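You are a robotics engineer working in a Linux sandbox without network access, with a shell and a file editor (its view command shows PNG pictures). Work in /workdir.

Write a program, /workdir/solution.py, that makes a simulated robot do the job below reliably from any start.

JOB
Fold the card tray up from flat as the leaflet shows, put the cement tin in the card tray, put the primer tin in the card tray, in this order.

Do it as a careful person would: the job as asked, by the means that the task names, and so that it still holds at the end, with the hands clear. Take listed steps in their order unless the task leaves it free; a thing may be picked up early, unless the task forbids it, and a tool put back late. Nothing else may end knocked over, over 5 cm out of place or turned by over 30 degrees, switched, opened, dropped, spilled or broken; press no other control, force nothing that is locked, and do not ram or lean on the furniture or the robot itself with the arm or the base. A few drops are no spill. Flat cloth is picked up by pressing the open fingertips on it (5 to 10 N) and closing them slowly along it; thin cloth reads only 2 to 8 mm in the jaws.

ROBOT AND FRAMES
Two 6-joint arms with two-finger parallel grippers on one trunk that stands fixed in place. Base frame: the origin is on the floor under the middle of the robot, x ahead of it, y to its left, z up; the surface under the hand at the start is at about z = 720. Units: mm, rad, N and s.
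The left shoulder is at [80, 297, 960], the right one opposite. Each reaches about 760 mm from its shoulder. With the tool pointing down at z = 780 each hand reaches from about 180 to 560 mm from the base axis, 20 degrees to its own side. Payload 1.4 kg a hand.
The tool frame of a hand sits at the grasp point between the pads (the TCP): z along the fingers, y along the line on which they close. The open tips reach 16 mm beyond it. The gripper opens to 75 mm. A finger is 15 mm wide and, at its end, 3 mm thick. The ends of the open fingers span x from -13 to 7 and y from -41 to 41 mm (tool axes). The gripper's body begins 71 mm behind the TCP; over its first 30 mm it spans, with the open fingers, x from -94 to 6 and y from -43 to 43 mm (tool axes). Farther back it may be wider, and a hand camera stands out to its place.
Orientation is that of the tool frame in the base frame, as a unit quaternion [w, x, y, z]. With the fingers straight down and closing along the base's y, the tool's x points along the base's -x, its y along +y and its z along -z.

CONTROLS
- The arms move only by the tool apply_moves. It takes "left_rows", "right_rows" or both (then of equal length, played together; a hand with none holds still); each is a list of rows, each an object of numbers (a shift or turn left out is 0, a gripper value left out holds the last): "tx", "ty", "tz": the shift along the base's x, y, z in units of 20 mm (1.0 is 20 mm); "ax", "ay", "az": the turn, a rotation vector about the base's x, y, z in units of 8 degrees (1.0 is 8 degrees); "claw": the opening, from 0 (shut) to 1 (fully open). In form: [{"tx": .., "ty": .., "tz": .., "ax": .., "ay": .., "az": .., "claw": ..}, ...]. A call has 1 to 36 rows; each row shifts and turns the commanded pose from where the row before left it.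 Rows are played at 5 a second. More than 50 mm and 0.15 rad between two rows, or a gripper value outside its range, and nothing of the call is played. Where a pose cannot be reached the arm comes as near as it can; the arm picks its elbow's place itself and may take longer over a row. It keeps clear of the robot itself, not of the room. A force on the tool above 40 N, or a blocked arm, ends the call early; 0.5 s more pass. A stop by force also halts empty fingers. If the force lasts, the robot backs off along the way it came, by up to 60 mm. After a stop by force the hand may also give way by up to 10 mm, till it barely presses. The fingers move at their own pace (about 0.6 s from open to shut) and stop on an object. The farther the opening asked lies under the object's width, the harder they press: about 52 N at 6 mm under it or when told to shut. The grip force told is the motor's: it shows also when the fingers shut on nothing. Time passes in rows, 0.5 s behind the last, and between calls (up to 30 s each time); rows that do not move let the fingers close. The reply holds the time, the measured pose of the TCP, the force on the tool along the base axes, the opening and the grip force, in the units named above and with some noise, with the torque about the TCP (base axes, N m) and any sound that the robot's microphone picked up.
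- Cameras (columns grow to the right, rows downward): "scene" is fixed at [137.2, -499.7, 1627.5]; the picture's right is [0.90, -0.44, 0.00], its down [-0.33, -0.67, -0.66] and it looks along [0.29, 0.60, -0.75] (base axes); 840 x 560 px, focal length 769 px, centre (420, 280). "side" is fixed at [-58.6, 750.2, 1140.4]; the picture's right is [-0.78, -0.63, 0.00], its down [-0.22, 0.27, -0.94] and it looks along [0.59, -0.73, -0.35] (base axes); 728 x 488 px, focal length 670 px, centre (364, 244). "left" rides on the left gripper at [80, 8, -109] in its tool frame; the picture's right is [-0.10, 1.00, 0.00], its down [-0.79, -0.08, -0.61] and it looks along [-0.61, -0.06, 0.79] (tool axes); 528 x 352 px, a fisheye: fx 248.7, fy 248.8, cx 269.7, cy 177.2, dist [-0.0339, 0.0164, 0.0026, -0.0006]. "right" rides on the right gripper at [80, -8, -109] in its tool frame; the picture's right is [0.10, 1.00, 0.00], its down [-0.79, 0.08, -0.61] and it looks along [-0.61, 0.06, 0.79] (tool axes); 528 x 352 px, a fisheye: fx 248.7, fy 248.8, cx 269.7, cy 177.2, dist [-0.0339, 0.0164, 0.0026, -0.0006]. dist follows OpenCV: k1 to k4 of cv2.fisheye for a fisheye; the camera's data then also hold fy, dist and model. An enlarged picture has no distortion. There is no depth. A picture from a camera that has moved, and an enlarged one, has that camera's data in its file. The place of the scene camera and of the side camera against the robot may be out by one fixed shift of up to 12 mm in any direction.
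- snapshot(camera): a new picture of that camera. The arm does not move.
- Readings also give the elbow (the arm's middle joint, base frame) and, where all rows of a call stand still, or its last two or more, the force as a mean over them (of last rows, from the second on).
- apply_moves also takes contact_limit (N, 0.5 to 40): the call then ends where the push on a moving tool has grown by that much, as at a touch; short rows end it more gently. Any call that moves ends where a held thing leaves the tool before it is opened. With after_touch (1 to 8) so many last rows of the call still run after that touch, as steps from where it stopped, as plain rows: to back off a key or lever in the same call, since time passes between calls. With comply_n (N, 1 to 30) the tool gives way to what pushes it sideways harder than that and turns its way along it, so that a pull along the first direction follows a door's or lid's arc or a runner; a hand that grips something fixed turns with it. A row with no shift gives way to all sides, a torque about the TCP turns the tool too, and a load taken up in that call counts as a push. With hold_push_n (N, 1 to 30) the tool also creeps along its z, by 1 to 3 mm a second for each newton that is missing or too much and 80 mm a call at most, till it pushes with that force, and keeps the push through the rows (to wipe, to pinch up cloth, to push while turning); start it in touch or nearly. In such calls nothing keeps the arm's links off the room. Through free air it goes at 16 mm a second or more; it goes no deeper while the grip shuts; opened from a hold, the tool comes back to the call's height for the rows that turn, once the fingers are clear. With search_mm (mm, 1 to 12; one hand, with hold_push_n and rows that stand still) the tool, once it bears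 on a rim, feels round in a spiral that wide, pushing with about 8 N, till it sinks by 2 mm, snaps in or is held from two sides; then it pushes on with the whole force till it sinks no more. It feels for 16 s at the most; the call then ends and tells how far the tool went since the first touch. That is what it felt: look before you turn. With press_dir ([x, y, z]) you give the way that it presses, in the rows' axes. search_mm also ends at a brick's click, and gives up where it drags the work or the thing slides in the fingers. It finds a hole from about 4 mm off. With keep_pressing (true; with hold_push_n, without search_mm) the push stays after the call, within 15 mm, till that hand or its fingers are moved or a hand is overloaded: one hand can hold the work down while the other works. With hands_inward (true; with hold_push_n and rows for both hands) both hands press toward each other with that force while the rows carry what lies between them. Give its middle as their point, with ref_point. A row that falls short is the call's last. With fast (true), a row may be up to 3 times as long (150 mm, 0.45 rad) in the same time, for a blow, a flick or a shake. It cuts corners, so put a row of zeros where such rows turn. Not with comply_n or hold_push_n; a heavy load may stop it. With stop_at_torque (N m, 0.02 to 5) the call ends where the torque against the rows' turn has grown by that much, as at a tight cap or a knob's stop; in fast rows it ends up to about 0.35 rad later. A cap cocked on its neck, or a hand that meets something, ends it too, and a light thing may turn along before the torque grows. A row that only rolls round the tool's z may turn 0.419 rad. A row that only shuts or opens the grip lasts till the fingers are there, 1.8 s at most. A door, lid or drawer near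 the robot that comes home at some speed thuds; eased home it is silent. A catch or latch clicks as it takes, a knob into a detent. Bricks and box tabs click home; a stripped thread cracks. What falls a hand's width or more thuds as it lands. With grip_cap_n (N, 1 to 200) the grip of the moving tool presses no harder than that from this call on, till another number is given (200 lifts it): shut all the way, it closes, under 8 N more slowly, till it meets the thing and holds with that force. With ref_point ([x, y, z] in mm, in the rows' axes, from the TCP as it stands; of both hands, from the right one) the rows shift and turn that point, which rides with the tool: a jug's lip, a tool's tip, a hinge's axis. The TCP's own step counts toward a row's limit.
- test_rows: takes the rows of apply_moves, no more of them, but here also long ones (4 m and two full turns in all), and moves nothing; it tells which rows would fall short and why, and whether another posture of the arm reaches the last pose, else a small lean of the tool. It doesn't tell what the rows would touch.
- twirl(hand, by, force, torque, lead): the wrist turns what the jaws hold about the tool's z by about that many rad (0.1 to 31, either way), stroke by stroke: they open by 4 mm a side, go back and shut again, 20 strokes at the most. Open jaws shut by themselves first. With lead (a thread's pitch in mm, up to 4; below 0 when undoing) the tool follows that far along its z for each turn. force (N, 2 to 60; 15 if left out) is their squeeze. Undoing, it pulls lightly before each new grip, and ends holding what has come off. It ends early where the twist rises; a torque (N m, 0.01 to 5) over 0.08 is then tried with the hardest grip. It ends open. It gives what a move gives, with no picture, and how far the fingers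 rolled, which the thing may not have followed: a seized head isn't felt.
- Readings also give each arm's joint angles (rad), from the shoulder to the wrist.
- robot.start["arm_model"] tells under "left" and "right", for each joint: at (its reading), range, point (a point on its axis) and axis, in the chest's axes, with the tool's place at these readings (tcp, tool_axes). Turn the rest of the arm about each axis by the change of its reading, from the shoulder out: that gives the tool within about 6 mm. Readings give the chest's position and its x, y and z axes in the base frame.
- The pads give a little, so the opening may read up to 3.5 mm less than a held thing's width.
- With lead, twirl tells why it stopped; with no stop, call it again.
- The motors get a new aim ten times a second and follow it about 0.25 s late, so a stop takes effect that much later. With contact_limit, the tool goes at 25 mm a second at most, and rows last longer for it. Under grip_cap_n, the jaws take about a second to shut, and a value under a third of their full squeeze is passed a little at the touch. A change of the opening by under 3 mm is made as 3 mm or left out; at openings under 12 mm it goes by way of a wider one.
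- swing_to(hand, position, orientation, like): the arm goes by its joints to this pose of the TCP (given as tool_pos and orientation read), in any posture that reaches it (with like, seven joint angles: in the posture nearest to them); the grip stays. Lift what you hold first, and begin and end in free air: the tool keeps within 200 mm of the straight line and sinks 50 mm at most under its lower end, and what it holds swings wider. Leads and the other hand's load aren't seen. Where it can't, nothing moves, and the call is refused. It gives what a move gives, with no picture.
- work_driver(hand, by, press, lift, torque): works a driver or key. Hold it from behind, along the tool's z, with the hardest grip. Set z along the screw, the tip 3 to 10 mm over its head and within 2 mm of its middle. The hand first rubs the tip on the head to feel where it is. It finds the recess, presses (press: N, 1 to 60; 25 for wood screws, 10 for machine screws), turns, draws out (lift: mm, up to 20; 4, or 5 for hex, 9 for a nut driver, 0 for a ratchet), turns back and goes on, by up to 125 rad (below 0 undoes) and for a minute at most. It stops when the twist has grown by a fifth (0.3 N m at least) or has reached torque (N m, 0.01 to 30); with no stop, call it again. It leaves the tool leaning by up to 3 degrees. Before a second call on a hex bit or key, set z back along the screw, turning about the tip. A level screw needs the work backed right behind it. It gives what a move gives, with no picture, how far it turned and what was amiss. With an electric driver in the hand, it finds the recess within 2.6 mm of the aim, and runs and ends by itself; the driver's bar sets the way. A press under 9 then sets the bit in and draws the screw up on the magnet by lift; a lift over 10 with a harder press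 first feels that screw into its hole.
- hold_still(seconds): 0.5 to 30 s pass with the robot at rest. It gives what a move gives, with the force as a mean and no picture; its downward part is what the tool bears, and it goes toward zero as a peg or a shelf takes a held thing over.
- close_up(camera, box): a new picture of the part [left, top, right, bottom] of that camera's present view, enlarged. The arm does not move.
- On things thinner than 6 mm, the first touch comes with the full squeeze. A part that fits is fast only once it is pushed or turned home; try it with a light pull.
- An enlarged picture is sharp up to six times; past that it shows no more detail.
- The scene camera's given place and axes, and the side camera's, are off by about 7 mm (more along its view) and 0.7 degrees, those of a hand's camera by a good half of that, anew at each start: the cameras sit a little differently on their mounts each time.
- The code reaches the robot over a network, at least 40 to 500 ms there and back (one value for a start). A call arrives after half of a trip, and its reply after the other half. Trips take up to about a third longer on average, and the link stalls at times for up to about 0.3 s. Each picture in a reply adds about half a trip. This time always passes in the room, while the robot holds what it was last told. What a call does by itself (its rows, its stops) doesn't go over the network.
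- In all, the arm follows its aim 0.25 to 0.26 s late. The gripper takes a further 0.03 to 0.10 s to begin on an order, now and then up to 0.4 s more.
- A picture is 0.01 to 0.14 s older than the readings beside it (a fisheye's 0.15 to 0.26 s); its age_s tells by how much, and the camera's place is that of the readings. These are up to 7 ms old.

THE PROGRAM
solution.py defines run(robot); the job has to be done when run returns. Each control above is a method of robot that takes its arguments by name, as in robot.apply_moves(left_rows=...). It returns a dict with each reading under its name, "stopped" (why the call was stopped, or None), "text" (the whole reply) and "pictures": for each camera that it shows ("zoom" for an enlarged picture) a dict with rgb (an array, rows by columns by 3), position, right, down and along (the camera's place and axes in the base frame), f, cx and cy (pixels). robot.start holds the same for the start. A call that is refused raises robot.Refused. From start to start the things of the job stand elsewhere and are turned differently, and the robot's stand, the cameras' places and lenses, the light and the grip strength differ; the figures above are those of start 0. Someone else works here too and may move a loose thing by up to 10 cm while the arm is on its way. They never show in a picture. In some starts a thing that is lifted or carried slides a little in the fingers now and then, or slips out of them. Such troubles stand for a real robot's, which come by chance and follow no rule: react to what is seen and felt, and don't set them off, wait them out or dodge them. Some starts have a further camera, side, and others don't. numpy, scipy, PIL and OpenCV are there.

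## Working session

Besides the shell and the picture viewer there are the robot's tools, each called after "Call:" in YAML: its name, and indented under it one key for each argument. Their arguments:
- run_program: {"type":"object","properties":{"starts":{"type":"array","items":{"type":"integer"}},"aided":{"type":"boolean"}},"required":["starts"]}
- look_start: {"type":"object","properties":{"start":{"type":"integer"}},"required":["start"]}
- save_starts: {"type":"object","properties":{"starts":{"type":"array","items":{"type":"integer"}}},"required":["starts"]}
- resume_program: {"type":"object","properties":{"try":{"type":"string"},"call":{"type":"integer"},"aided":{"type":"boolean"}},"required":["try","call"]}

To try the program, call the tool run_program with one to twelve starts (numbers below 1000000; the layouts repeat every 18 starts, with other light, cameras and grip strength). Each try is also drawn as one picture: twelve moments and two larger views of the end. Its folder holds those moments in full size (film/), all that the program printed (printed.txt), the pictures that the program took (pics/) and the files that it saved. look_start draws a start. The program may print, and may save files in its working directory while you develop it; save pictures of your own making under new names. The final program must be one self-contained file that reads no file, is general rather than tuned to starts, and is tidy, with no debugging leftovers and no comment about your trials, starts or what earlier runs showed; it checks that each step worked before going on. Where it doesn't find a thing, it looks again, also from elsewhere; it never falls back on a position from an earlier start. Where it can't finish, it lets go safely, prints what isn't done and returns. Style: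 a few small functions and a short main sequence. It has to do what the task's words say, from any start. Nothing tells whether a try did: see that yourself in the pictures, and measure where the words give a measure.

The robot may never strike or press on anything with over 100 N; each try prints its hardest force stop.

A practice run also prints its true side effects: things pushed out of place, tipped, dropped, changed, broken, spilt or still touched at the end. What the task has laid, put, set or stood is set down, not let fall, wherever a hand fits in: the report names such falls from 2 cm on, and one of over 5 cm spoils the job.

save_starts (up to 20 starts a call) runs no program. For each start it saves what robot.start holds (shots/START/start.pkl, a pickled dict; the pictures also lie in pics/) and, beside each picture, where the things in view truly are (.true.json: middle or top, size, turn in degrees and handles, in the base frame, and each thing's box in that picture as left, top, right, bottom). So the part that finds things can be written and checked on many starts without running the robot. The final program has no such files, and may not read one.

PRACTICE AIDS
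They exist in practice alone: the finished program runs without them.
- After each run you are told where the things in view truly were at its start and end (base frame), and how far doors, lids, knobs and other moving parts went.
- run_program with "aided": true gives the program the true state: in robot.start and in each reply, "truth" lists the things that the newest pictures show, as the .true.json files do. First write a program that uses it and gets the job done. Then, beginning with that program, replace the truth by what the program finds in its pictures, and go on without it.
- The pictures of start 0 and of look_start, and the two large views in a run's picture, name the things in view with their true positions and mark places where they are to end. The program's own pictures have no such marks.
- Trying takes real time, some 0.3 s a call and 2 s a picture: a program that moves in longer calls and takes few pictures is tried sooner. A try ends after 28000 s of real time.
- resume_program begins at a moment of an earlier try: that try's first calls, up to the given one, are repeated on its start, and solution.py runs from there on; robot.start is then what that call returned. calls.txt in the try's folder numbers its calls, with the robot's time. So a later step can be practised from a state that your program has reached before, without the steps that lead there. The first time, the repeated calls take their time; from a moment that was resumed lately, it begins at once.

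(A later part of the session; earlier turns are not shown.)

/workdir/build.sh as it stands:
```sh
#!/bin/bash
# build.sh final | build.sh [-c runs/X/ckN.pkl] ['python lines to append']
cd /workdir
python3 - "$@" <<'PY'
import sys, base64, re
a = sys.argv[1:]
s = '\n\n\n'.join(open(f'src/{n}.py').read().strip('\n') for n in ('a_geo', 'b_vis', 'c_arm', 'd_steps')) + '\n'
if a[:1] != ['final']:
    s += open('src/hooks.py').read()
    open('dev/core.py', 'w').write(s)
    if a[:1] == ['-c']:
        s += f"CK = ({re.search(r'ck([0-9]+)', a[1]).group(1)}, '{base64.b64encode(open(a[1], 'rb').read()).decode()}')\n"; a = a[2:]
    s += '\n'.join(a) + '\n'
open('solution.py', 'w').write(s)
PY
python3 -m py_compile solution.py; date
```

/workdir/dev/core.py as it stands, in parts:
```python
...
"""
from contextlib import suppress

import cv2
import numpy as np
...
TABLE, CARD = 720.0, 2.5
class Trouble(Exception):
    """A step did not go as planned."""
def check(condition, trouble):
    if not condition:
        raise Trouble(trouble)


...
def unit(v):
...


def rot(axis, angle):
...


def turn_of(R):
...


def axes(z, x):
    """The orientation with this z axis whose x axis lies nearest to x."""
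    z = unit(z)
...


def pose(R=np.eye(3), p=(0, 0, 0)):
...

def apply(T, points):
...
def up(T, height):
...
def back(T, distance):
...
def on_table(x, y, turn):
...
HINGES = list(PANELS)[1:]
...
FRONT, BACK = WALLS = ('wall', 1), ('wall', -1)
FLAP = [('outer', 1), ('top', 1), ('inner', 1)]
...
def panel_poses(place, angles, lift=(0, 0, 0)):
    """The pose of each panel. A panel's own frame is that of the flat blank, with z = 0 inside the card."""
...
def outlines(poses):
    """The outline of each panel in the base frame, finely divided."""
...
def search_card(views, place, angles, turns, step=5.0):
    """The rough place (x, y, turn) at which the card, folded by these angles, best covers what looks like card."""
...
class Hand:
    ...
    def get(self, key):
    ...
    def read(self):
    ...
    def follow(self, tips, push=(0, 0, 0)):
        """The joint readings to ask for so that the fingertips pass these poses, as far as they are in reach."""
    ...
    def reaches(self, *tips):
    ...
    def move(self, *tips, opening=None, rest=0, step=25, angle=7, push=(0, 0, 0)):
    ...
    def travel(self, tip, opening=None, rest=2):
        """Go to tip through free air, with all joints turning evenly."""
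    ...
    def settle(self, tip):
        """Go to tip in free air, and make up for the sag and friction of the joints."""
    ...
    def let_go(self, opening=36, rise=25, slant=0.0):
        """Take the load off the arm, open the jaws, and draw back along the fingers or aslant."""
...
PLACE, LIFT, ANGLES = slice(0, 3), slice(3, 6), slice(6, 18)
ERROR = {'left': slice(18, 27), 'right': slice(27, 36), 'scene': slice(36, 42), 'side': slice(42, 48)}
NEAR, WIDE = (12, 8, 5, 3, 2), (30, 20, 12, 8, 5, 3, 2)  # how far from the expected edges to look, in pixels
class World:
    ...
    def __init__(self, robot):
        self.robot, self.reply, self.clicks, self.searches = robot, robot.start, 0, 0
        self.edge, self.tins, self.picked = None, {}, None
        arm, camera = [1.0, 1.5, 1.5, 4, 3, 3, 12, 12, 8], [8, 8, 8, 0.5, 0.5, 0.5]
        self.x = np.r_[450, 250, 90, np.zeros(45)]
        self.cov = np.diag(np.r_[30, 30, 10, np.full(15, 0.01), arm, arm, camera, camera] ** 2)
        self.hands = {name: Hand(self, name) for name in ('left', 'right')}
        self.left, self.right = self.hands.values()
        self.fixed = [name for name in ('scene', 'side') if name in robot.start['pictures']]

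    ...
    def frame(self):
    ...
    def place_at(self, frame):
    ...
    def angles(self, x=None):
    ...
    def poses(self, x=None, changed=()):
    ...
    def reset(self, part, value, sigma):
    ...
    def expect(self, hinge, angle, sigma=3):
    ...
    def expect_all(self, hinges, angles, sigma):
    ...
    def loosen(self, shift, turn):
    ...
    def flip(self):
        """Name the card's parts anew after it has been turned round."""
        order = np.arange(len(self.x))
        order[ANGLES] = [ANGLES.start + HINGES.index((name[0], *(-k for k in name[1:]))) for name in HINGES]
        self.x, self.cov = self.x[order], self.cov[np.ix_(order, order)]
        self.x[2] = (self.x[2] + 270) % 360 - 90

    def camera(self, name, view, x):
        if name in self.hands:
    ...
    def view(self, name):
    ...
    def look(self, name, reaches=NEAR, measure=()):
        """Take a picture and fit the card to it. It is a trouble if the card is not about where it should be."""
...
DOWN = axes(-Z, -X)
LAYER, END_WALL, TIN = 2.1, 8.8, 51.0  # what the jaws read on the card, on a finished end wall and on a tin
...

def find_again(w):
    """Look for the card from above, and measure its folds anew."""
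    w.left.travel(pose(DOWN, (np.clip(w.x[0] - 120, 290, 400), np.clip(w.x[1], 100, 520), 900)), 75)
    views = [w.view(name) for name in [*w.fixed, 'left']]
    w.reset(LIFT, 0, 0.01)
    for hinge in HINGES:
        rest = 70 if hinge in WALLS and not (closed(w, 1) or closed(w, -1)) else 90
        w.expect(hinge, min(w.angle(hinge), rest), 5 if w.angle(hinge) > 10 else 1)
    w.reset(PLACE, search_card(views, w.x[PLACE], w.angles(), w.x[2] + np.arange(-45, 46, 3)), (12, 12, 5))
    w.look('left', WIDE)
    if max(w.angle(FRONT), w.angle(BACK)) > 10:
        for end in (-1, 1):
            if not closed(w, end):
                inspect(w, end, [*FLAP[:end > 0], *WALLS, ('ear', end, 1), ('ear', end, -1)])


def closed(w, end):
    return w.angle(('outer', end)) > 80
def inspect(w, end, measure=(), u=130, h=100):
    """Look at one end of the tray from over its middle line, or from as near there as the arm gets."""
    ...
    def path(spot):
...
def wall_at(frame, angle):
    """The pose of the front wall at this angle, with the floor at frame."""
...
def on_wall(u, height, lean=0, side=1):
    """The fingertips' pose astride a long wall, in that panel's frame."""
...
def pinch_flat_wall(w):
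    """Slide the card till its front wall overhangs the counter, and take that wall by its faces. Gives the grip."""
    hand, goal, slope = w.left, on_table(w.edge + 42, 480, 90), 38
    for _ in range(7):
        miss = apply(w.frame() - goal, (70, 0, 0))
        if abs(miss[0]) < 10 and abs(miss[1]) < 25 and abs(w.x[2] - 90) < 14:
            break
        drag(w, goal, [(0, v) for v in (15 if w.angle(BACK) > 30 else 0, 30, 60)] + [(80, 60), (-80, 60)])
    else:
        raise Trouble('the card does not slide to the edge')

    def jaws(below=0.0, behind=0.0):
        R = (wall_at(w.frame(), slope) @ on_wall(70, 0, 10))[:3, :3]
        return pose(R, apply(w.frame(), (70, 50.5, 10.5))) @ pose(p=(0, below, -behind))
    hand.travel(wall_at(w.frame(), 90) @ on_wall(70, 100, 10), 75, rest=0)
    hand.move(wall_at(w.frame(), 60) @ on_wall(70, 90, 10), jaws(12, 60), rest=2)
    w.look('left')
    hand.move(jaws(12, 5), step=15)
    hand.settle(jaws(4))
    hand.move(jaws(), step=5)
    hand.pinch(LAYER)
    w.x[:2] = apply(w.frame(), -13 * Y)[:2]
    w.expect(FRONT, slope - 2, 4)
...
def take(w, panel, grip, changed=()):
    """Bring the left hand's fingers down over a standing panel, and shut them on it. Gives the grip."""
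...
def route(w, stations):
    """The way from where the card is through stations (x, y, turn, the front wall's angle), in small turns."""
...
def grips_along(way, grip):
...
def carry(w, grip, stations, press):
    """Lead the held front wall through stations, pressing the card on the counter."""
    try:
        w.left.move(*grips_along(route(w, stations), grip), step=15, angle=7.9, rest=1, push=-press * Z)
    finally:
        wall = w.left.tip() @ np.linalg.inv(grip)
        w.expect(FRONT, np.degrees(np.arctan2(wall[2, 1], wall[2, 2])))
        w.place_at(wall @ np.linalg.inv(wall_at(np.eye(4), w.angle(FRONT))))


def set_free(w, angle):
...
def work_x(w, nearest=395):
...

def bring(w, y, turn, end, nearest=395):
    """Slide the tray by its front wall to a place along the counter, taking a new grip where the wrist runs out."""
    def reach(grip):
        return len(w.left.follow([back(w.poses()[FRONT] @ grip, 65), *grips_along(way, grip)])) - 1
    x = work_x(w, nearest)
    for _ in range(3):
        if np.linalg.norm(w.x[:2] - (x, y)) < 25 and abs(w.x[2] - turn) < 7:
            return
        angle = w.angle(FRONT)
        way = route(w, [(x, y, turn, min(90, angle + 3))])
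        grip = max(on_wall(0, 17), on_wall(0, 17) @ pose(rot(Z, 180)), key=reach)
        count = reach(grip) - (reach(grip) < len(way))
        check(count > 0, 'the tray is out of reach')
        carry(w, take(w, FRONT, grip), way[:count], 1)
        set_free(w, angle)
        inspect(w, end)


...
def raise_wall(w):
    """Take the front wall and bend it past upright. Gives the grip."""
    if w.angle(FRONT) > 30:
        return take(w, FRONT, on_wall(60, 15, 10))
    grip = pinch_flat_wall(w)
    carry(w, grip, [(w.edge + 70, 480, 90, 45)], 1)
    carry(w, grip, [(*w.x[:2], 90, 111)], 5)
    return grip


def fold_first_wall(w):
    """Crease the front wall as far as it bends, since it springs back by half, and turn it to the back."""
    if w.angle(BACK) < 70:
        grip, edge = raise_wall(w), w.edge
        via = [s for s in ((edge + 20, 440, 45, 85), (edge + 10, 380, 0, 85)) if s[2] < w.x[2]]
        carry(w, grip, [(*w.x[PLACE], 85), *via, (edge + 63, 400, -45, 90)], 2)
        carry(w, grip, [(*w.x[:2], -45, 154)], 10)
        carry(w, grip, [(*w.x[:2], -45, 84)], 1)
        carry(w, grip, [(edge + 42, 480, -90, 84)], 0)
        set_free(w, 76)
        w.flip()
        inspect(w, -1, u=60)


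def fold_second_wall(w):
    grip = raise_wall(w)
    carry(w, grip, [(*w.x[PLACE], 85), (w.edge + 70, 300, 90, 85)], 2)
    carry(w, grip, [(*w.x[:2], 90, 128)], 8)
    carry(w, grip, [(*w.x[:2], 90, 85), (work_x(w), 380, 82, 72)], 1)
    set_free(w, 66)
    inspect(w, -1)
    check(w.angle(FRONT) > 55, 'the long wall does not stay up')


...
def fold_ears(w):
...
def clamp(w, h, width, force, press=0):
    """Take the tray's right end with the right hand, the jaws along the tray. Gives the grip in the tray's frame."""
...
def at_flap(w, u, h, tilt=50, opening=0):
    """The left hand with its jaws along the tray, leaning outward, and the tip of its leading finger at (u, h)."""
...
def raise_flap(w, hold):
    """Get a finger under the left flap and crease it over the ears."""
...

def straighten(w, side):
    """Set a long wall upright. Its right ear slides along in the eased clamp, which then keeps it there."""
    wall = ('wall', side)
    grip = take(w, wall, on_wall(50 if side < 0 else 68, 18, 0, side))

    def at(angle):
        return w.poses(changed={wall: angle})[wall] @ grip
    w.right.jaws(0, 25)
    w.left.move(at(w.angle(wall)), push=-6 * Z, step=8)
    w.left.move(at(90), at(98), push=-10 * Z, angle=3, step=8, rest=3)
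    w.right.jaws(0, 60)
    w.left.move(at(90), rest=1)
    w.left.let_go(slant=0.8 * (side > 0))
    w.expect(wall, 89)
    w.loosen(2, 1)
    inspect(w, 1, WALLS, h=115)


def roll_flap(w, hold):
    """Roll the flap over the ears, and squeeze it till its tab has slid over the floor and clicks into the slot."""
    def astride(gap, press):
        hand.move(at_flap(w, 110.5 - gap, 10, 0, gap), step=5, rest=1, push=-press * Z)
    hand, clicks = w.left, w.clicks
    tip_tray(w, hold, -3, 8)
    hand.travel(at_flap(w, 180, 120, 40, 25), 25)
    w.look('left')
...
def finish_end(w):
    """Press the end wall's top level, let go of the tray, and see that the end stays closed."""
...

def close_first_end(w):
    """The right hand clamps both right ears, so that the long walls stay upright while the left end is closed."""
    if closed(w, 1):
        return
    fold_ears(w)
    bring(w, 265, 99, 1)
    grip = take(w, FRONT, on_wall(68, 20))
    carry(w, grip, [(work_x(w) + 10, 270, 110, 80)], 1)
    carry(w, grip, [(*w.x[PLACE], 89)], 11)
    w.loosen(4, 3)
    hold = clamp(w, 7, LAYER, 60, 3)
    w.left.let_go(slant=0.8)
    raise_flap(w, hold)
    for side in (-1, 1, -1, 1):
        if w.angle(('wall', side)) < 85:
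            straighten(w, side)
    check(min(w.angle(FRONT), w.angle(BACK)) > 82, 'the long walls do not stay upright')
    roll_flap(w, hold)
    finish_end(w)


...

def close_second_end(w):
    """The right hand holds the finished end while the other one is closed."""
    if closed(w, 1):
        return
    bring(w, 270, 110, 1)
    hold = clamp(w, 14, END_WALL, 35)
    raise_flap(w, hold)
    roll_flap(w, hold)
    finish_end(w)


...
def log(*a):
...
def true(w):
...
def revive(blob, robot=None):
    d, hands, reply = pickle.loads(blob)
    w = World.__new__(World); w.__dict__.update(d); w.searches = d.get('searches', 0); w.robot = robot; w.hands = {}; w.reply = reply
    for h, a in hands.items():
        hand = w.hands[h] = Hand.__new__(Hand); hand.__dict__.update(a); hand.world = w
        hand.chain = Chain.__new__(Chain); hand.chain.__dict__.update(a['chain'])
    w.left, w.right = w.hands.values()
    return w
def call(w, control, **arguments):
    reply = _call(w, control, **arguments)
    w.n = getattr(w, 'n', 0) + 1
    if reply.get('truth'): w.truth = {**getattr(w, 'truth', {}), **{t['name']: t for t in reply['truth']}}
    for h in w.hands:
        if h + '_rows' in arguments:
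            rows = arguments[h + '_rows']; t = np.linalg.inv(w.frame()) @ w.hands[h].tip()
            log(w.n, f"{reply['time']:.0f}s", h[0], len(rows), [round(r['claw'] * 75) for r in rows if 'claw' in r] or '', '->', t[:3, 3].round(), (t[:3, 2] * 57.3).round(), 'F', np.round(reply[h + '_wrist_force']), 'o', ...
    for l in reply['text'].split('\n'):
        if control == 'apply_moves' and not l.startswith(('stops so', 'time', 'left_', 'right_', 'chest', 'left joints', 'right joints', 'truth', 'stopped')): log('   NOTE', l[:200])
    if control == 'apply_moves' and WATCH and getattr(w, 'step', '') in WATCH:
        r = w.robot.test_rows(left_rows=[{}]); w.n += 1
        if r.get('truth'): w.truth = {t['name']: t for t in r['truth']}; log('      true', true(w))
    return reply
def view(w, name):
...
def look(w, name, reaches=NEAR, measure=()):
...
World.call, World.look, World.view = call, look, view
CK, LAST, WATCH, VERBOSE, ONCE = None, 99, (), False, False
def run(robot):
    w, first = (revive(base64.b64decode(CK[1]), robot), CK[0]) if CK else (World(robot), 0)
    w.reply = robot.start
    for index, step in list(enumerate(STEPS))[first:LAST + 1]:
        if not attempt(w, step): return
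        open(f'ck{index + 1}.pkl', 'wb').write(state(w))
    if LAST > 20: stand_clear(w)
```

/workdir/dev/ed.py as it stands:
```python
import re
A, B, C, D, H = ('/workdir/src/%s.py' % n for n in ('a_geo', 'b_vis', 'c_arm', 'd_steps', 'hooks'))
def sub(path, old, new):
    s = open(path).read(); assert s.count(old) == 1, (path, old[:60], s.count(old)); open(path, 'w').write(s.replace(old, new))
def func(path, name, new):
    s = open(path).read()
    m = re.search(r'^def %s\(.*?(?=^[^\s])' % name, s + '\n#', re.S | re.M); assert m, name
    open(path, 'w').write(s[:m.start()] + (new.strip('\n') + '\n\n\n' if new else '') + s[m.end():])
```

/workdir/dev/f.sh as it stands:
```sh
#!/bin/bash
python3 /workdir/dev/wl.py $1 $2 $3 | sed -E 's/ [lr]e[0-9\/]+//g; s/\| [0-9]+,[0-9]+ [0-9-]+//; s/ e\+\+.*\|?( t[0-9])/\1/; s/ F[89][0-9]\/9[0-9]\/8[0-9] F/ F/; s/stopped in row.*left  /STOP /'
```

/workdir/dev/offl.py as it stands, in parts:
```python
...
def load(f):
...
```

```bash
cd /workdir && python3 - <<'E'
import sys; sys.path.insert(0,'dev')
from offl import *
import glob
for f in sorted(glob.glob('runs/057_start*/ck1.pkl')):
    fs=sorted(glob.glob(f.replace('ck1','ck*')))
    w = revive(open(fs[-1],'rb').read())
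    print(f[5:15], round(w.edge), w.x[ERROR['left']], w.x[ERROR['right']])
print(np.degrees(w.left.chain.limits).round())
E
cat > dev/t_margin.py <<'E'
import sys; sys.path.insert(0,'/workdir/dev')
from offl import *
w = revive(open('/workdir/runs/057_start0/ck3.pkl','rb').read())
rng=np.random.default_rng(0); ERR=rng.normal(size=(40,9))*[1,1.5,1.5,3,2.5,2.5,10,10,5]; DE=rng.normal(size=40)*5
w.x[ANGLES]=0
def test(name, f, hand='left'):
    out=[]
    for edge in (245,295,345):
        bad=0
        for e,de in zip(ERR,DE):
            w.x[ERROR[hand]]=e; w.edge=edge+de
            bad+=not w.hands[hand].reaches(*f(w.edge))
        out.append(bad)
    print(f'{name:28s}',out)
def way(start, stations, grip):
    w.x[PLACE]=start[:3]; w.expect(FRONT,start[3]); return grips_along([np.array(start,float)]+route(w,stations),grip)
def at(place, **kw):
    w.x[PLACE]=place
E
cat > /tmp/t1.py <<'E'
exec(open('/workdir/dev/t_margin.py').read())
g=on_wall(70,14,10)
test('raise111 old', lambda e: way((e+58,480,90,38),[(e+70,480,90,45),(e+70,480,90,111)],g))
test('raise111 new', lambda e: way((e+58,480,90,38),[(e+70,480,90,45),(min(e+70,400),np.interp(e,(295,345),(480,420)),90,111)],g))
test('pinch118', lambda e: way((e+70,580,118,90),[(e+70,580,118,38),(e+70,480,90,45)],g))
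test('turnA', lambda e: way((e+70,480,90,85),[(e+20,440,45,85),(e+10,380,0,85),(e+63,400,-45,90),(e+63,400,-45,154),(e+63,400,-45,84),(e+42,480,-90,84)],g))
test('wallB', lambda e: way((e+70,480,90,85),[(e+70,300,90,85),(e+70,300,90,128),(e+70,300,90,85),(work_x(w),380,82,72)],g))
def ear(end,side,place):
    def f(e):
        w.x[PLACE]=(work_x(w)+place[0],*place[1:]); E,W=('ear',end,side),('wall',side)
        grip = pose(axes(-side * Y, -side * end * X) @ rot(Y, 0 if side > 0 else -20),(end * (136 if side > 0 else 141), side * 68.5, 0))
        lean=65 if side>0 else 86
        T=lambda a,u: w.poses(changed={W: lean + (88 - lean) * np.clip(u, 0, 1), E: a})[E] @ grip
        return [back(T(0,0),65)]+[T(a,a/40) for a in np.linspace(0,158,16)]
    return f
for end in (-1,1):
  for side in (-1,1):
    y,t=(380,83) if end<0 else (265,99)
    for d in ((0,0,0),(18,18,6),(18,-18,-6),(18,18,-6),(18,-18,6)):
        test(f'ear {end} {side} {d}', ear(end,side,(d[0],y+d[1],t+d[2])))
E
time python3 /tmp/t1.py
```

```text
057_start0 343 [1.4 0.2 1.6 0.9 1.2 0.4 4.2 3.1 4.1] [ 0.5  0.9 -0.   3.4  2.4 -2.7  4.   2.5 -0.1]
057_start1 300 [ 0.2 -0.1  0.9 -1.4 -1.4  0.6  2.2 11.   3.5] [ 0.3  0.5  0.  -0.5  2.7 -1.7  0.1 12.7  2.6]
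057_start2 302 [-0.2 -0.1  0.3 -4.3 -1.1 -6.2 -8.6  0.2  1. ] [0. 0. 0. 0. 0. 0. 0. 0. 0.]
057_start3 349 [-1.3 -0.   0.7  0.2 -3.5  0.2  6.6 -0.9  2.6] [0. 0. 0. 0. 0. 0. 0. 0. 0.]
057_start4 253 [  1.4   0.4   1.1  -5.4   0.8  -2.6 -11.2   1.   10.4] [-0.5  1.3 -0.   2.6  1.4 -1.7 12.3  4.1  0.5]
057_start5 246 [ 0.3  0.1  1.6  0.4  0.1 -1.  12.  -4.2  4.6] [-0.4  0.1  0.5  0.6 -0.3 -0.4  3.3 -1.9 -2.6]
[[-148.  173.]
 [ -88.  118.]
 [   2.  175.]
 [ -88.   88.]
 [   2.  178.]
 [-118.  118.]]
raise111 old                 [0, 0, 20]
raise111 new                 [0, 0, 0]
pinch118                     [0, 0, 0]
turnA                        [0, 0, 4]
wallB                        [0, 0, 22]
ear -1 -1 (0, 0, 0)          [0, 0, 0]
ear -1 -1 (18, 18, 6)        [0, 0, 0]
ear -1 -1 (18, -18, -6)      [0, 0, 0]
ear -1 -1 (18, 18, -6)       [0, 0, 0]
ear -1 -1 (18, -18, 6)       [0, 0, 0]
ear -1 1 (0, 0, 0)           [0, 0, 0]
ear -1 1 (18, 18, 6)         [0, 0, 0]
ear -1 1 (18, -18, -6)       [0, 0, 0]
ear -1 1 (18, 18, -6)        [0, 0, 0]
ear -1 1 (18, -18, 6)        [0, 0, 0]
ear 1 -1 (0, 0, 0)           [0, 0, 0]
ear 1 -1 (18, 18, 6)         [0, 0, 0]
ear 1 -1 (18, -18, -6)       [0, 0, 0]
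ear 1 -1 (18, 18, -6)        [0, 0, 0]
ear 1 -1 (18, -18, 6)        [0, 0, 0]
ear 1 1 (0, 0, 0)            [0, 0, 0]
ear 1 1 (18, 18, 6)          [0, 0, 0]
ear 1 1 (18, -18, -6)        [0, 0, 0]
ear 1 1 (18, 18, -6)         [0, 0, 0]
ear 1 1 (18, -18, 6)         [0, 0, 0]
real	0m54.394s
user	0m53.605s
sys	0m0.044s
```

```bash
cd /workdir && cat > /tmp/t1.py <<'E'
exec(open('/workdir/dev/t_margin.py').read())
g=on_wall(70,14,10)
for x,y,t in ((400,300,90),(400,250,90),(400,270,100),(400,270,105),(392,270,100)):
    test(f'wallB {x} {y} {t}', lambda e: way((e+70,480,90,85),[(min(e+70,x),y,t,85),(min(e+70,x),y,t,128),(min(e+70,x),y,t,85),(work_x(w),380,82,72)],g))
test('turnA1', lambda e: way((e+70,480,90,85),[(e+20,440,45,85),(e+10,380,0,85),(e+63,400,-45,90)],g))
test('turnA2', lambda e: way((e+63,400,-45,90),[(e+63,400,-45,154)],g))
test('turnA3', lambda e: way((e+63,400,-45,90),[(e+63,400,-45,84),(e+42,480,-90,84)],g))
for x,y in ((63,380),(50,400),(50,380)):
  test(f'turnA2 {x} {y}', lambda e: way((e+x,y,-45,90),[(e+x,y,-45,154)],g))
for x,y in ((42,460),(42,440)):
  test(f'turnA3 {y}', lambda e: way((e+63,400,-45,90),[(e+63,400,-45,84),(e+x,y,-90,84)],g))
E
time python3 /tmp/t1.py
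```

```text
wallB 400 300 90             [0, 0, 10]
wallB 400 250 90             [0, 0, 1]
wallB 400 270 100            [0, 0, 0]
wallB 400 270 105            [0, 0, 0]
wallB 392 270 100            [0, 0, 0]
turnA1                       [0, 0, 0]
turnA2                       [0, 0, 0]
turnA3                       [0, 0, 4]
turnA2 63 380                [0, 0, 0]
turnA2 50 400                [0, 0, 0]
turnA2 50 380                [0, 0, 0]
turnA3 460                   [0, 0, 4]
turnA3 440                   [0, 0, 4]
real	0m16.581s
user	0m16.234s
sys	0m0.129s
```

```bash
cd /workdir && cat > /tmp/t1.py <<'E'
exec(open('/workdir/dev/t_margin.py').read())
g=on_wall(70,14,10)
for e,de in zip(ERR,DE):
    w.x[ERROR['left']]=e; ed=345+de
    tips=way((ed+63,400,-45,90),[(ed+63,400,-45,84),(ed+42,480,-90,84)],g)
    q=w.left.follow(tips)
    if len(q)<len(tips): print(len(q),len(tips),np.degrees(q[-1]).round() if q else '',e.round())
w.x[ERROR['left']]=0
for ed in (245,295,345):
    q=w.left.follow(way((ed+63,400,-45,90),[(ed+63,400,-45,84),(ed+42,480,-90,84)],g)); print(ed,np.degrees(q[-1]).round())
E
time python3 /tmp/t1.py
```

```text
1 9 [ -3.  72.  47.  75.  98. -46.] [-1. -1.  0. -7. -1. -3. -7. -5. -2.]
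1 9 [ -5.  71.  42.  68.  95. -49.] [  1.   1.   2.   2.   2.   0. -14.  -1.  -4.]
1 9 [ -3.  76.  40.  72.  98. -45.] [ -1.  -0.  -2.   1.  -0.  -3. -24.   5.  -1.]
1 9 [ -4.  82.  28.  74.  96. -49.] [  0.  -2.   1.   4.   2.   1. -38.   3.  -0.]
245 [ -7.  32. 126.  27. 101. -97.]
295 [ -6.  39. 112.  34. 101. -96.]
345 [ -5.  47.  97.  42. 100. -95.]
real	0m1.101s
user	0m0.790s
sys	0m0.088s
```

```bash
cd /workdir && cat > /tmp/t1.py <<'E'
exec(open('/workdir/dev/t_margin.py').read())
for dx,dy,dt in ((10,0,0),(22,10,-5),(22,10,5),(22,-10,5)):
  print('---',dx,dy,dt)
  def P(): w.x[:3]=work_x(w)+dx,270+dy,110+dt
  def A(a0):
    def f(e):
        P(); return [back(w.poses(changed={BACK:a})[BACK]@on_wall(50,18,0,-1),d) for a,d in ((a0,65),(a0,0),(100,0),(90,60))]
    return f
  test('A74',A(74)); test('A84',A(84))
  def B(e): P(); return [back(w.poses(changed={FRONT:a})[FRONT]@on_wall(68,18,0,1),d) for a,d in ((64,65),(64,0),(100,0),(90,60))]
  test('B',B)
  def cl(e): P(); return [w.frame() @ pose(rot(X, -42) @ axes(-Z, Y), (-105.5, -10, h)) for h in (110,60,7)]
  test('clamp',cl,'right')
  def fl(e): P(); return [at_flap(w,*a) for a in ((238,60,40),(222,12),(183,10),(168,45,50,10),(150,64,50,25),(122,76,50,38),(90,72,50,38),(77,58,33,38),(100,74,50,38),(175,80,45,38),(180,120,35,38),(180,120,40,25),(178,72,47,25),(89,56,40,31),(73,21,6,38),(100,10,0,10))]
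  test('flap',fl)
  def top(e): P(); return [w.frame() @ pose(DOWN, (103, 0, h)) for h in (75,50,100)]
  test('top',top)
E
time python3 /tmp/t1.py
```

```text
--- 10 0 0
A74                          [0, 0, 1]
A84                          [0, 0, 0]
B                            [0, 0, 0]
clamp                        [0, 0, 0]
flap                         [0, 0, 0]
top                          [0, 0, 0]
--- 22 10 -5
A74                          [2, 2, 17]
A84                          [0, 0, 0]
B                            [0, 0, 0]
clamp                        [2, 2, 14]
flap                         [3, 3, 12]
top                          [0, 0, 0]
--- 22 10 5
A74                          [0, 0, 2]
A84                          [0, 0, 0]
B                            [2, 2, 1]
clamp                        [2, 2, 18]
flap                         [0, 0, 0]
top                          [0, 0, 0]
--- 22 -10 5
A74                          [0, 0, 1]
A84                          [0, 0, 0]
B                            [18, 18, 17]
clamp                        [0, 0, 1]
flap                         [0, 0, 0]
top                          [0, 0, 0]
real	0m35.591s
user	0m34.582s
sys	0m0.113s
```

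```bash
cd /workdir && cat > /tmp/t1.py <<'E'
exec(open('/workdir/dev/t_margin.py').read())
w.x[ERROR['left']]=0; w.x[ERROR['right']]=0
def show(n,h,tips):
    q=h.follow(tips); print(n,len(q),len(tips),[np.degrees(a).round().astype(int).tolist() for a in q][:4])
w.x[:3]=417,260,115
show('B',w.left,[back(w.poses(changed={FRONT:a})[FRONT]@on_wall(68,18,0,1),d) for a,d in ((64,65),(64,0),(100,0),(90,60))])
w.x[:3]=405,270,110
show('B',w.left,[back(w.poses(changed={FRONT:a})[FRONT]@on_wall(68,18,0,1),d) for a,d in ((64,65),(64,0),(100,0),(90,60))])
w.x[:3]=417,280,105
show('flap',w.left,[at_flap(w,*a) for a in ((238,60,40),(222,12),(175,80,45,38),(180,120,35,38))])
show('flap',w.left,[at_flap(w,*a) for a in ((180,120,40,25),(178,72,47,25),(168,45,50,10),(150,64,50,25))])
show('clamp',w.right,[w.frame() @ pose(rot(X, -42) @ axes(-Z, Y), (-105.5, -10, h)) for h in (110,60,7)])
E
time python3 /tmp/t1.py
```

```text
B 4 4 [[3, -12, 165, 4, 102, 116], [-1, 16, 164, -24, 100, 112], [-10, 30, 124, 35, 88, 104], [-9, 12, 132, 36, 90, 106]]
B 4 4 [[-7, -15, 167, 3, 96, 102], [-9, 16, 166, -27, 95, 100], [-13, 30, 124, 35, 89, 96], [-13, 11, 133, 36, 90, 97]]
flap 4 4 [[-48, 60, 69, 76, 57, -40], [-49, 73, 61, 80, 50, -46], [-44, 56, 77, 72, 52, -38], [-42, 45, 81, 71, 59, -32]]
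flap 4 4 [[-43, 48, 79, 75, 55, -34], [-44, 58, 76, 74, 50, -39], [-43, 61, 77, 71, 47, -40], [-41, 58, 80, 70, 47, -38]]
clamp 3 3 [[56, 64, 43, 38, 116, 33], [56, 67, 49, 29, 116, 33], [56, 73, 50, 22, 116, 33]]
real	0m0.596s
user	0m0.579s
sys	0m0.093s
```

```bash
cd /workdir && cat > /tmp/t2.py <<'E'
import sys,json,glob; sys.path.insert(0,'dev')
from offl import *
for s in range(18):
    T={}
    for g in glob.glob(f'shots/{s}/pics/*.true.json'):
        d=json.load(open(g)); d=d if isinstance(d,list) else d.get('things',d)
        for t in d: T[t['name']]=t
    if 'cement tin' not in T or 'primer tin' not in T: print(s,'no tins',list(T)[:3]); continue
    a,b=np.array(T['cement tin']['centre']),np.array(T['primer tin']['centre'])
    c=(a+b)/2; d=unit(b-a); n=np.cross(Z,d)
    sh=T.get('blue t-shirt',{}).get('centre',[513])[0]; edge=sh-218
    def gap(place):
        P=np.concatenate(list(outlines(panel_poses(place,{}))))-c
        q=np.abs(np.c_[P@d,P@n])-(100,50)
        return round(float((np.linalg.norm(np.maximum(q,0),axis=1)+np.minimum(q.max(1),0)).min()))
    x=max(395,edge+70)
    print(s,round(edge),c[:2].round(),[gap(p) for p in ((x,265,99),(x+10,270,110),(min(edge+70,400),270,100),(min(edge+70,400),300,90))],min(gap((x,270,t)) for t in range(-70,111,10)))
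E
python3 /tmp/t2.py
```

```text
0 346 [ 448. -117.] [71, 76, 76, 107] 75
1 295 [ 416. -100.] [70, 99, 67, 99] 71
2 295 [ 445. -209.] [154, 157, 163, 191] 157
3 345 [ 487. -217.] [178, 180, 186, 214] 181
4 246 [ 492. -194.] [169, 172, 214, 251] 174
5 245 [ 406. -144.] [101, 102, 127, 161] 104
6 245 [ 414. -276.] [218, 224, 233, 260] 221
7 295 [ 456. -218.] [193, 207, 199, 229] 198
8 295 [ 550. -138.] [169, 172, 184, 214] 174
9 246 [425. -99.] [104, 106, 117, 146] 107
10 245 [ 516. -152.] [149, 153, 168, 195] 152
11 296 [567. -30.] [72, 75, 86, 116] 76
12 295 [504. -57.] [32, 27, 59, 99] 28
13 245 [528. -76.] [51, 52, 87, 126] 53
14 245 [ 481. -120.] [133, 134, 151, 179] 136
15 245 [396. -36.] [35, 50, 28, 59] 39
16 295 [ 486. -235.] [207, 212, 214, 244] 210
17 245 [ 428. -114.] [89, 113, 93, 123] 91
```

```bash
cd /workdir && python3 - <<'E'
import sys; sys.path.insert(0,'dev')
from ed import *
sub(A, "from contextlib import suppress\n", "from contextlib import suppress\nfrom itertools import takewhile\n")
sub(C, "        self.edge, self.tins, self.picked = None, {}, None\n",
       "        self.edge, self.tins, self.picked = None, {}, None\n        self.rest = {FRONT: 0.0, BACK: 0.0}  # the angles to which the long walls spring back\n")
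sub(C, "        self.x[2] = (self.x[2] + 270) % 360 - 90\n",
       "        self.x[2] = (self.x[2] + 270) % 360 - 90\n        self.rest = {FRONT: self.rest[BACK], BACK: self.rest[FRONT]}\n")
func(D, 'find_again', '''
def find_again(w):
    """Look for the card from above, and measure its folds anew."""
    w.left.travel(pose(DOWN, (np.clip(w.x[0] - 120, 290, 400), np.clip(w.x[1], 100, 520), 900)), 75)
    views = [w.view(name) for name in [*w.fixed, 'left']]
    w.reset(LIFT, 0, 0.01)
    for hinge in HINGES:
        w.expect(hinge, w.angle(hinge), 5 if w.angle(hinge) > 10 else 1)
    if not (closed(w, 1) or closed(w, -1)):
        w.expect_all(WALLS, [w.rest[wall] for wall in WALLS], 4)
    w.reset(PLACE, search_card(views, w.x[PLACE], w.angles(), w.x[2] + np.arange(-45, 46, 3)), (12, 12, 5))
    w.look('left', WIDE)
    for end in (-1, 1):
        folded = [h for h in (*FLAP[:end > 0], *WALLS, ('ear', end, 1), ('ear', end, -1)) if w.angle(h) > 35]
        if folded and not closed(w, end):
            inspect(w, end, folded)
''')
func(D, 'between', '')
func(D, 'drag', '''
def drag(w, shift, turn):
    """Slide the card with the open fingertips pressed on it. It follows 3/4 of their way and 1/3 of their twist."""
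    def usable(tip):
        return tip[0, 3] > w.edge + 5 and hand.reaches(tip, pose(p=(12, 0, 70)) @ tip)

    def path(spot):
        return list(takewhile(usable, (pose(p=1.35 * share * shift) @ w.frame()
                                       @ pose(rot(Z, twist * (share - 0.5)) @ axes(-Z, Y), (*spot, CARD))
                                       for share in np.linspace(0, 1, 9))))
    hand, press = w.left, -10 * Z
    twist = np.clip(3 * turn - 0.06 * np.linalg.norm(shift), -60, 60)
    spot = max([(0, 15 if w.angle(BACK) > 30 else 0), (0, 30), (0, 60), (80, 60), (-80, 60)], key=lambda s: len(path(s)))
    check(len(path(spot)) > 1, 'the card is out of reach')
    hand.travel(up(path(spot)[0], 60), 75)
    w.look('left')
    tips = path(spot)
    check(len(tips) > 1, 'the card is out of reach')
    hand.settle(up(tips[0], 5))
    hand.move(tips[0], push=press / 5, step=4)
    hand.move(tips[0], push=press, step=8)
    hand.move(*tips[1:], step=10, angle=4, rest=2, push=press + 5 * unit(shift))
    tip = hand.tip()
    w.x[:2] += (tip - tips[0])[:2, 3] / 1.35
    hand.move(tip, push=press, step=10)
    hand.move(up(tip, 5), up(tip, 70))
    find_again(w)


def drag_to_edge(w):
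    """Slide the card till the left part of its front wall overhangs the counter, clear of the robot's body."""
    def miss(turn):
        goal = w.edge - 9.5, 550 + 2.8 * max(0, turn - 90), TABLE
        return goal - apply(on_table(*w.x[:2], turn), (70, 51.5, 0))
    for _ in range(7):
        turn, off = w.x[2], miss(w.x[2])
        if abs(off[0]) < 10 and -30 < off[1] < 15 and 74 < turn < 118:
            return
        gain = np.linalg.norm(off) / 20
        drag(w, miss(turn + np.clip(90 - turn, -gain, gain)), 90 - turn)
    raise Trouble('the card does not slide to the edge')
''')
sub(D, '''    """Slide the card till its front wall overhangs the counter, and take that wall by its faces. Gives the grip."""
    hand, goal, slope = w.left, on_table(w.edge + 42, 480, 90), 38
    for _ in range(7):
        miss = apply(w.frame() - goal, (70, 0, 0))
        if abs(miss[0]) < 10 and abs(miss[1]) < 25 and abs(w.x[2] - 90) < 14:
            break
        drag(w, goal, [(0, v) for v in (15 if w.angle(BACK) > 30 else 0, 30, 60)] + [(80, 60), (-80, 60)])
    else:
        raise Trouble('the card does not slide to the edge')

    def jaws(below=0.0, behind=0.0):
        R = (wall_at(w.frame(), slope) @ on_wall(70, 0, 10))[:3, :3]
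        return pose(R, apply(w.frame(), (70, 50.5, 10.5))) @ pose(p=(0, below, -behind))
''', '''    """Take the flat front wall by its faces, over the counter's edge. Gives the grip."""
    def jaws(below=0.0, behind=0.0):
        R = (wall_at(w.frame(), slope) @ on_wall(70, 0, 10))[:3, :3]
        return pose(R, apply(w.frame(), (70, 50.5, 10.5))) @ pose(p=(0, below, -behind))
    hand, slope = w.left, 38
    drag_to_edge(w)
''')
sub(D, '''        w.place_at(wall @ np.linalg.inv(wall_at(np.eye(4), w.angle(FRONT))))
''', '''        w.place_at(wall @ np.linalg.inv(wall_at(np.eye(4), w.angle(FRONT))))
        w.rest[FRONT] = max(w.rest[FRONT], min(75, 0.64 * w.angle(FRONT) - 14))
''')
sub(D, '''    carry(w, grip, [(*w.x[:2], 90, 111)], 5)
''', '''    carry(w, grip, [(min(w.edge + 70, 400), np.interp(w.edge, (305, 340), (480, 420)), 90, 111)], 5)
''')
sub(D, "(edge + 63, 400, -45, 90)], 2)", "(min(edge + 63, 390), 400, -45, 90)], 2)")
sub(D, '''    carry(w, grip, [(*w.x[PLACE], 85), (w.edge + 70, 300, 90, 85)], 2)
    carry(w, grip, [(*w.x[:2], 90, 128)], 8)
    carry(w, grip, [(*w.x[:2], 90, 85), (work_x(w), 380, 82, 72)], 1)
''', '''    place = (w.edge + 70, 300, 90) if w.edge < 315 else (w.edge + 57, 270, 102)
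    carry(w, grip, [(*w.x[PLACE], 85), (*place, 85)], 2)
    carry(w, grip, [(*w.x[:2], place[2], 128)], 8)
    carry(w, grip, [(*w.x[:2], place[2], 85), (work_x(w), 380, 82, 72)], 1)
''')
sub(D, '''def bring(w, y, turn, end, nearest=395):''', '''def bring(w, y, turn, end, nearest=395, slack=25):''')
sub(D, '''        if np.linalg.norm(w.x[:2] - (x, y)) < 25 and abs(w.x[2] - turn) < 7:''', '''        if np.linalg.norm(w.x[:2] - (x, y)) < slack and abs(w.x[2] - turn) < 0.28 * slack:''')
func(D, 'straighten', '''
def straighten(w, side):
    """Set a long wall upright. Its right ear slides along in the eased clamp, which then keeps it there."""
    def at(angle):
        return w.poses(changed={wall: angle})[wall] @ grip

    def reached():
        """The hand's angle, less what the wall pries the jaws open and what the tray gives."""
        return 87 + turn_of(at(90)[:3, :3].T @ hand.tip()[:3, :3]) @ axis - 1.85 * (hand.get('opening') - LAYER)
    hand, wall = w.left, ('wall', side)
    grip = take(w, wall, on_wall(50 if side < 0 else 68, 18, 0, side))
    axis = grip[:3, :3].T @ (side * X)
    w.right.jaws(0, 25)
    hand.move(at(w.angle(wall)), push=-6 * Z, step=8)
    for angle in (92, 94, 96, 98, 100, 102):
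        hand.move(at(angle), push=-10 * Z, angle=3, step=8, rest=2)
        if reached() > 87.3:
            break
    w.right.jaws(0, 60)
    hand.move(at(89), rest=1)
    hand.let_go(slant=0.8 * (side > 0))
    w.expect(wall, 89)
    w.loosen(2, 1)
    inspect(w, 1, WALLS, h=115)
''')
func(D, 'close_first_end', '''
def clamp_ears(w):
    """Clamp both right ears with the right hand, while the left holds the front wall up. Gives the right's grip."""
    bring(w, 265, 99, 1)
    grip = take(w, FRONT, on_wall(68, 20))
    carry(w, grip, [(max(405, w.edge + 76), 270, 110, 79)], 1)
    if w.angle(FLAP[0]) < 35:  # the left ear stands in the way of the wall once the flap is up
        carry(w, grip, [(*w.x[PLACE], 88.5)], 11)
    w.loosen(4, 3)
    hold = clamp(w, 7, LAYER, 60, 3)
    w.left.let_go(slant=0.8)
    return hold


def close_first_end(w):
    """The clamp on the right ears keeps the long walls upright while the left end is closed."""
    if not closed(w, 1):
        fold_ears(w)
        hold = clamp_ears(w)
        raise_flap(w, hold)
        for side in (-1, 1, -1, 1):
            if w.angle(('wall', side)) < 85.5:
                straighten(w, side)
        check(min(w.angle(FRONT), w.angle(BACK)) > 82, 'the long walls do not stay upright')
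        roll_flap(w, hold)
    finish_end(w)
''')
func(D, 'close_second_end', '''
def close_second_end(w):
    """The right hand holds the finished end while the other one is closed."""
    if not closed(w, 1):
        bring(w, 270, 110, 1, slack=16)
        hold = clamp(w, 14, END_WALL, 35)
        raise_flap(w, hold)
        roll_flap(w, hold)
    finish_end(w)
''')
sub(H, "w.searches = d.get('searches', 0);", "w.rest = d.get('rest', {FRONT: 65, BACK: 75});")
sub(H, "r = w.robot.test_rows(left_rows=[{}]); w.n += 1\n", "r = w.robot.test_rows(left_rows=[{}]); w.n += 1\n        if 'click' in r['text']: w.clicks += 1; log('   NOTE heard click in test_rows')\n")
sub(H, "CK, LAST, WATCH, VERBOSE, ONCE = None, 99, (), False, False", "CK, LAST, WATCH, VERBOSE, ONCE, AGAIN = None, 99, (), False, False, False")
sub(H, "    w.reply = robot.start\n", "    w.reply = robot.start\n    if AGAIN: find_again(w)\n")
s=open('build.sh').read()
s=s.replace("    s += '\\n'.join(a)", """    if a[:1] == ['-v']:
        import pickle
        s += f"CK = ({a[2]}, '{base64.b64encode(pickle.load(open(a[1], 'rb'))[2]).decode()}')\\n"; a = a[3:]
    s += '\\n'.join(a)""")
open('build.sh','w').write(s)
E
ls runs/057_start2/v31*; ./build.sh -v runs/057_start2/v314.pkl 4 'AGAIN=True; ONCE=True; LAST=4; WATCH=("close_first_end",)'; sed -n 312,318p runs/057_start2/calls.txt | cut -c1-100
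```

```text
runs/057_start2/v313.pkl
runs/057_start2/v314.pkl
runs/057_start2/v315.pkl
runs/057_start2/v316.jpg
runs/057_start2/v316.pkl
runs/057_start2/v319.jpg
runs/057_start2/v319.pkl
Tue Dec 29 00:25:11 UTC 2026
312 434.0 s test_rows
313 434.1 s snapshot
314 434.3 s snapshot
315 434.5 s snapshot
316 435.0 s snapshot
317 438.1 s apply_moves
318 438.2 s test_rows
```

Call:
resume_program:
  try: "057_start2"
  call: 314
  aided: true

```text
start 2: the program ran to its end; ended at 526 s after 101 calls; force stops 0; side effects: sales tray is still touched; sales tray left front ear is still touched; sales tray left back ear is still touched; sales tray left side is still touched; picture: runs/059_start2/film.png
truly, at the start (base frame, mm): card tray middle [470.0, 183.0, 721.0], turned -90.0 degrees; cement tin middle [418.0, -167.0, 764.0], turned -148.0 degrees; card tray inside top [474.0, 183.0, 723.0], turned -90.0 degrees; primer tin middle [472.0, -251.0, 764.0], turned -148.0 degrees; card tray left front ear middle [396.0, 310.0, 721.0], turned to 0.0 degrees (shut 90.0, open 0.0); blue t-shirt middle [513.0, -506.0, 765.0], its own corners (two of the hem, then the upper outer ends) [[613.0, -550.0, 722.0], [580.0, -531.0, 721.0], [610.0, -466.0, 750.0], [610.0, -481.0, 724.0]], the middle of its top edge [455.0, -484.0, 798.0], 12% lying open; card tray left inner wall middle [470.0, 369.0, 721.0], turned to -0.0 degrees (shut 90.0, open 0.0); card tray left wall top middle [470.0, 343.0, 721.0], turned to -0.0 degrees (shut 90.0, open 0.0); card tray left outer wall middle [470.0, 315.0, 721.0], turned to 0.0 degrees (shut 90.0, open 0.0); tin board middle [445.0, -209.0, 724.0], turned -148.0 degrees; card tray front wall middle [395.0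, 183.0, 721.0], turned to -0.0 degrees (shut 90.0, open 0.0); card tray left back ear middle [544.0, 310.0, 721.0], turned to 0.0 degrees (shut 90.0, open 0.0)
truly, at the end (base frame, mm): card tray middle [396.0, 273.0, 726.0], turned 112.0 degrees; cement tin middle [418.0, -167.0, 764.0], turned -148.0 degrees; card tray inside top [392.0, 271.0, 727.0], turned 112.0 degrees; primer tin middle [472.0, -251.0, 764.0], turned -148.0 degrees; card tray left outer wall middle [446.0, 150.0, 727.0], turned to 1.2 degrees (shut 90.0, open 0.0); card tray left front ear middle [465.0, 186.0, 756.0], turned to 87.6 degrees (shut 90.0, open 0.0); card tray left back ear middle [395.0, 158.0, 752.0], turned to 86.8 degrees (shut 90.0, open 0.0); card tray left wall top middle [456.0, 124.0, 727.0], turned to 0.2 degrees (shut 90.0, open 0.0); card tray right inner wall middle [347.0, 380.0, 780.0], turned to 64.8 degrees (shut 90.0, open 0.0); card tray left inner wall middle [466.0, 100.0, 728.0], turned to 0.2 degrees (shut 90.0, open 0.0); card tray right wall top middle [341.0, 400.0, 767.0], turned to 39.4 degrees (shut 90.0, open 0.0); card tray right front ear middle [385.0, 385.0, 756.0], turned to 81.4 degrees (shut 90.0, open 0.0); card tray right outer wall middle [348.0, 387.0, 745.0], turned to 51.0 degrees (shut 90.0, open 0.0); card tray right back ear middle [315.0, 357.0, 752.0], turned to 80.7 degrees (shut 90.0, open 0.0); card tray front wall middle [446.0, 293.0, 755.0], turned to 79.5 degrees (shut 90.0, open 0.0); card tray back wall middle [337.0, 249.0, 742.0], turned to 64.8 degrees (shut 90.0, open 0.0)
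truly, parts that move: card tray left front ear turns from 90 (shut) to 0 (open) degrees: 0 at the start, -8.9 to 153.8 on the way, 87.6 at the end; card tray left inner wall turns from 90 (shut) to 0 (open) degrees: -0 at the start, -0 to 0.2 on the way, 0.2 at the end; card tray left wall top turns from 90 (shut) to 0 (open) degrees: -0 at the start, -0 to 0.2 on the way, 0.2 at the end; card tray left outer wall turns from 90 (shut) to 0 (open) degrees: 0 at the start, -0.1 to 9.9 on the way, 1.2 at the end; card tray front wall turns from 90 (shut) to 0 (open) degrees: -0 at the start, -0 to 139.6 on the way, 79.5 at the end; card tray left back ear turns from 90 (shut) to 0 (open) degrees: 0 at the start, -0.6 to 151.4 on the way, 86.8 at the end; card tray right front ear turns from 90 (shut) to 0 (open) degrees: 0 at the start, -4.4 to 154.1 on the way, 81.4 at the end; card tray back wall turns from 90 (shut) to 0 (open) degrees: -0 at the start, -0 to 127.2 on the way, 64.8 at the end
the left hand cannot reach [272. 292. 761.]
close_first_end FAILED call 415 526s
```

```bash
cd /workdir && dev/f.sh 059_start2 340 420 | cut -c1-120
```

```text
340 l -1,57,17 F-1,0,0 o19.1g0  t0 w74/65 F51/40/66
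342 l -1,75,86 F0,1,-1 o36.1g0  t0 w74/65 F51/40/66
344 l 128,-1,100 F0,0,1 o75.0g0  t0 w74/65 F51/40/66
346 LOOK l 0.93 0.3 [400.1 268.5 100. ] w+=66 w-=74 t0 w74/65 F51/40/66
347 l 68,85,78 F1,0,0 o40.0g0  t0 w74/65 F51/40/66
349 LOOK l 0.91 0.2 [401.4 269.1 100. ] w+=67 w-=74 t0 w74/65 F51/40/66
350 l 67,65,28 F-2,-1,2 o40.0g0  t0 w74/65 F51/40/66
352 l 68,61,18 F0,-1,3 o40.0g0  t0 w74/65 F51/40/66
354 l 67,57,20 F0,0,0 o40.0g0  t0 w74/65 F51/40/66
356 l 67,56,20 F0,-1,1 o2.1g56  t0 w74/66 F51/40/66
358 l 57,57,23 F-3,1,0 o2.1g56  t1 w74/77 F51/40/66
360 r -108,-6,105 F-2,-2,0 o45.3g0  t1 w74/77 F51/40/66
362 LOOK r 0.98 0.3 [411.8 273.1 110.2] w+=78 w-=74 t1 w74/77 F51/40/66
363 r -107,-9,57 F-1,-2,1 o45.3g0  t1 w74/77 F51/40/66
365 LOOK r 0.98 0.2 [412.3 274.1 110.2] w+=78 w-=73 t1 w74/77 F51/40/66
366 r -106,-10,25 F0,1,1 o45.3g0  t1 w74/77 F51/40/66
368 LOOK r 0.95 0.2 [412.6 274.9 110.8] w+=78 w-=73 t1 w74/77 F51/40/66
369 r -107,-8,7 F-2,-2,1 o45.3g0  t1 w74/77 F51/40/66
371 r -105,-12,13 F4,6,-2 o45.3g0  t1 w74/77 F51/40/66
373 r -105,-8,5 F0,-1,4 o45.3g0  t1 w74/77 F51/40/66
375 r -102,-9,5 F0,0,3 o2.1g56  t1 w74/77 F51/40/66
377 l 67,58,23 F-1,1,-1 o19.1g0  t1 w74/77 F51/40/66
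379 l 107,66,97 F0,-2,-3 o36.1g0  t1 w74/77 F50/38/64
381 l 128,-2,115 F-1,-1,-1 o75.0g0  t1 w74/77 F50/38/64
383 LOOK l 0.93 0.7 [414.7 276.4 108.5] w+=77 w-=73 t1 w74/77 F50/38/64
384 l 50,-79,83 F-2,0,0 o40.0g0  t1 w74/77 F50/38/64
386 LOOK l 0.98 0.2 [414.7 276.4 108.4] w+=77 w-=73 t1 w74/77 F50/38/64
387 l 51,-64,33 F2,0,1 o40.0g0  t1 w74/77 F50/38/64
389 l 51,-60,22 F-1,1,0 o40.0g0  t1 w74/77 F50/38/64
391 l 50,-57,18 F0,-1,0 o40.0g0  t1 w74/77 F50/38/64
393 l 50,-57,18 F-1,0,1 o2.3g56  t1 w74/77 F50/38/64
395 r -104,-10,5 F0,0,5 o2.3g24  t0 w73/66 F50/38/64
397 l 50,-57,17 F-1,1,7 o2.1g56  t0 w73/65 F50/38/64
399 l 55,-43,28 F6,5,20 o3.0g56  t6 w79/65 F49/39/64
401 l 55,-40,30 F6,4,21 o3.0g56  t7 w79/65 F49/39/64
403 l 55,-38,32 F6,5,23 o3.2g56  t9 w79/65 F49/39/64
405 r -102,-5,12 F-3,-4,5 o2.3g56  t9 w79/64 F49/39/64
407 l 52,-43,27 F-3,1,5 o2.3g56  t5 w79/64 F49/39/64
409 l 53,-46,28 F1,0,2 o19.1g0  t5 w79/64 F51/39/64
411 l 51,-42,96 F-2,0,-2 o36.1g0  t5 w79/64 F51/39/64
413 l 128,1,111 F0,0,-3 o75.0g0  t5 w79/64 F51/39/64
415 LOOK l 0.72 0.6 [413.4 278.6 113.4] w+=29 w-=96 t5 w79/64 F51/39/64
DONE close_first_end False call 415 526s [396 273 726] 112.0 t5 bw=64 fw=79 lbe=86 lfe=87 rbe=80 rfe=81 riw=64
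```

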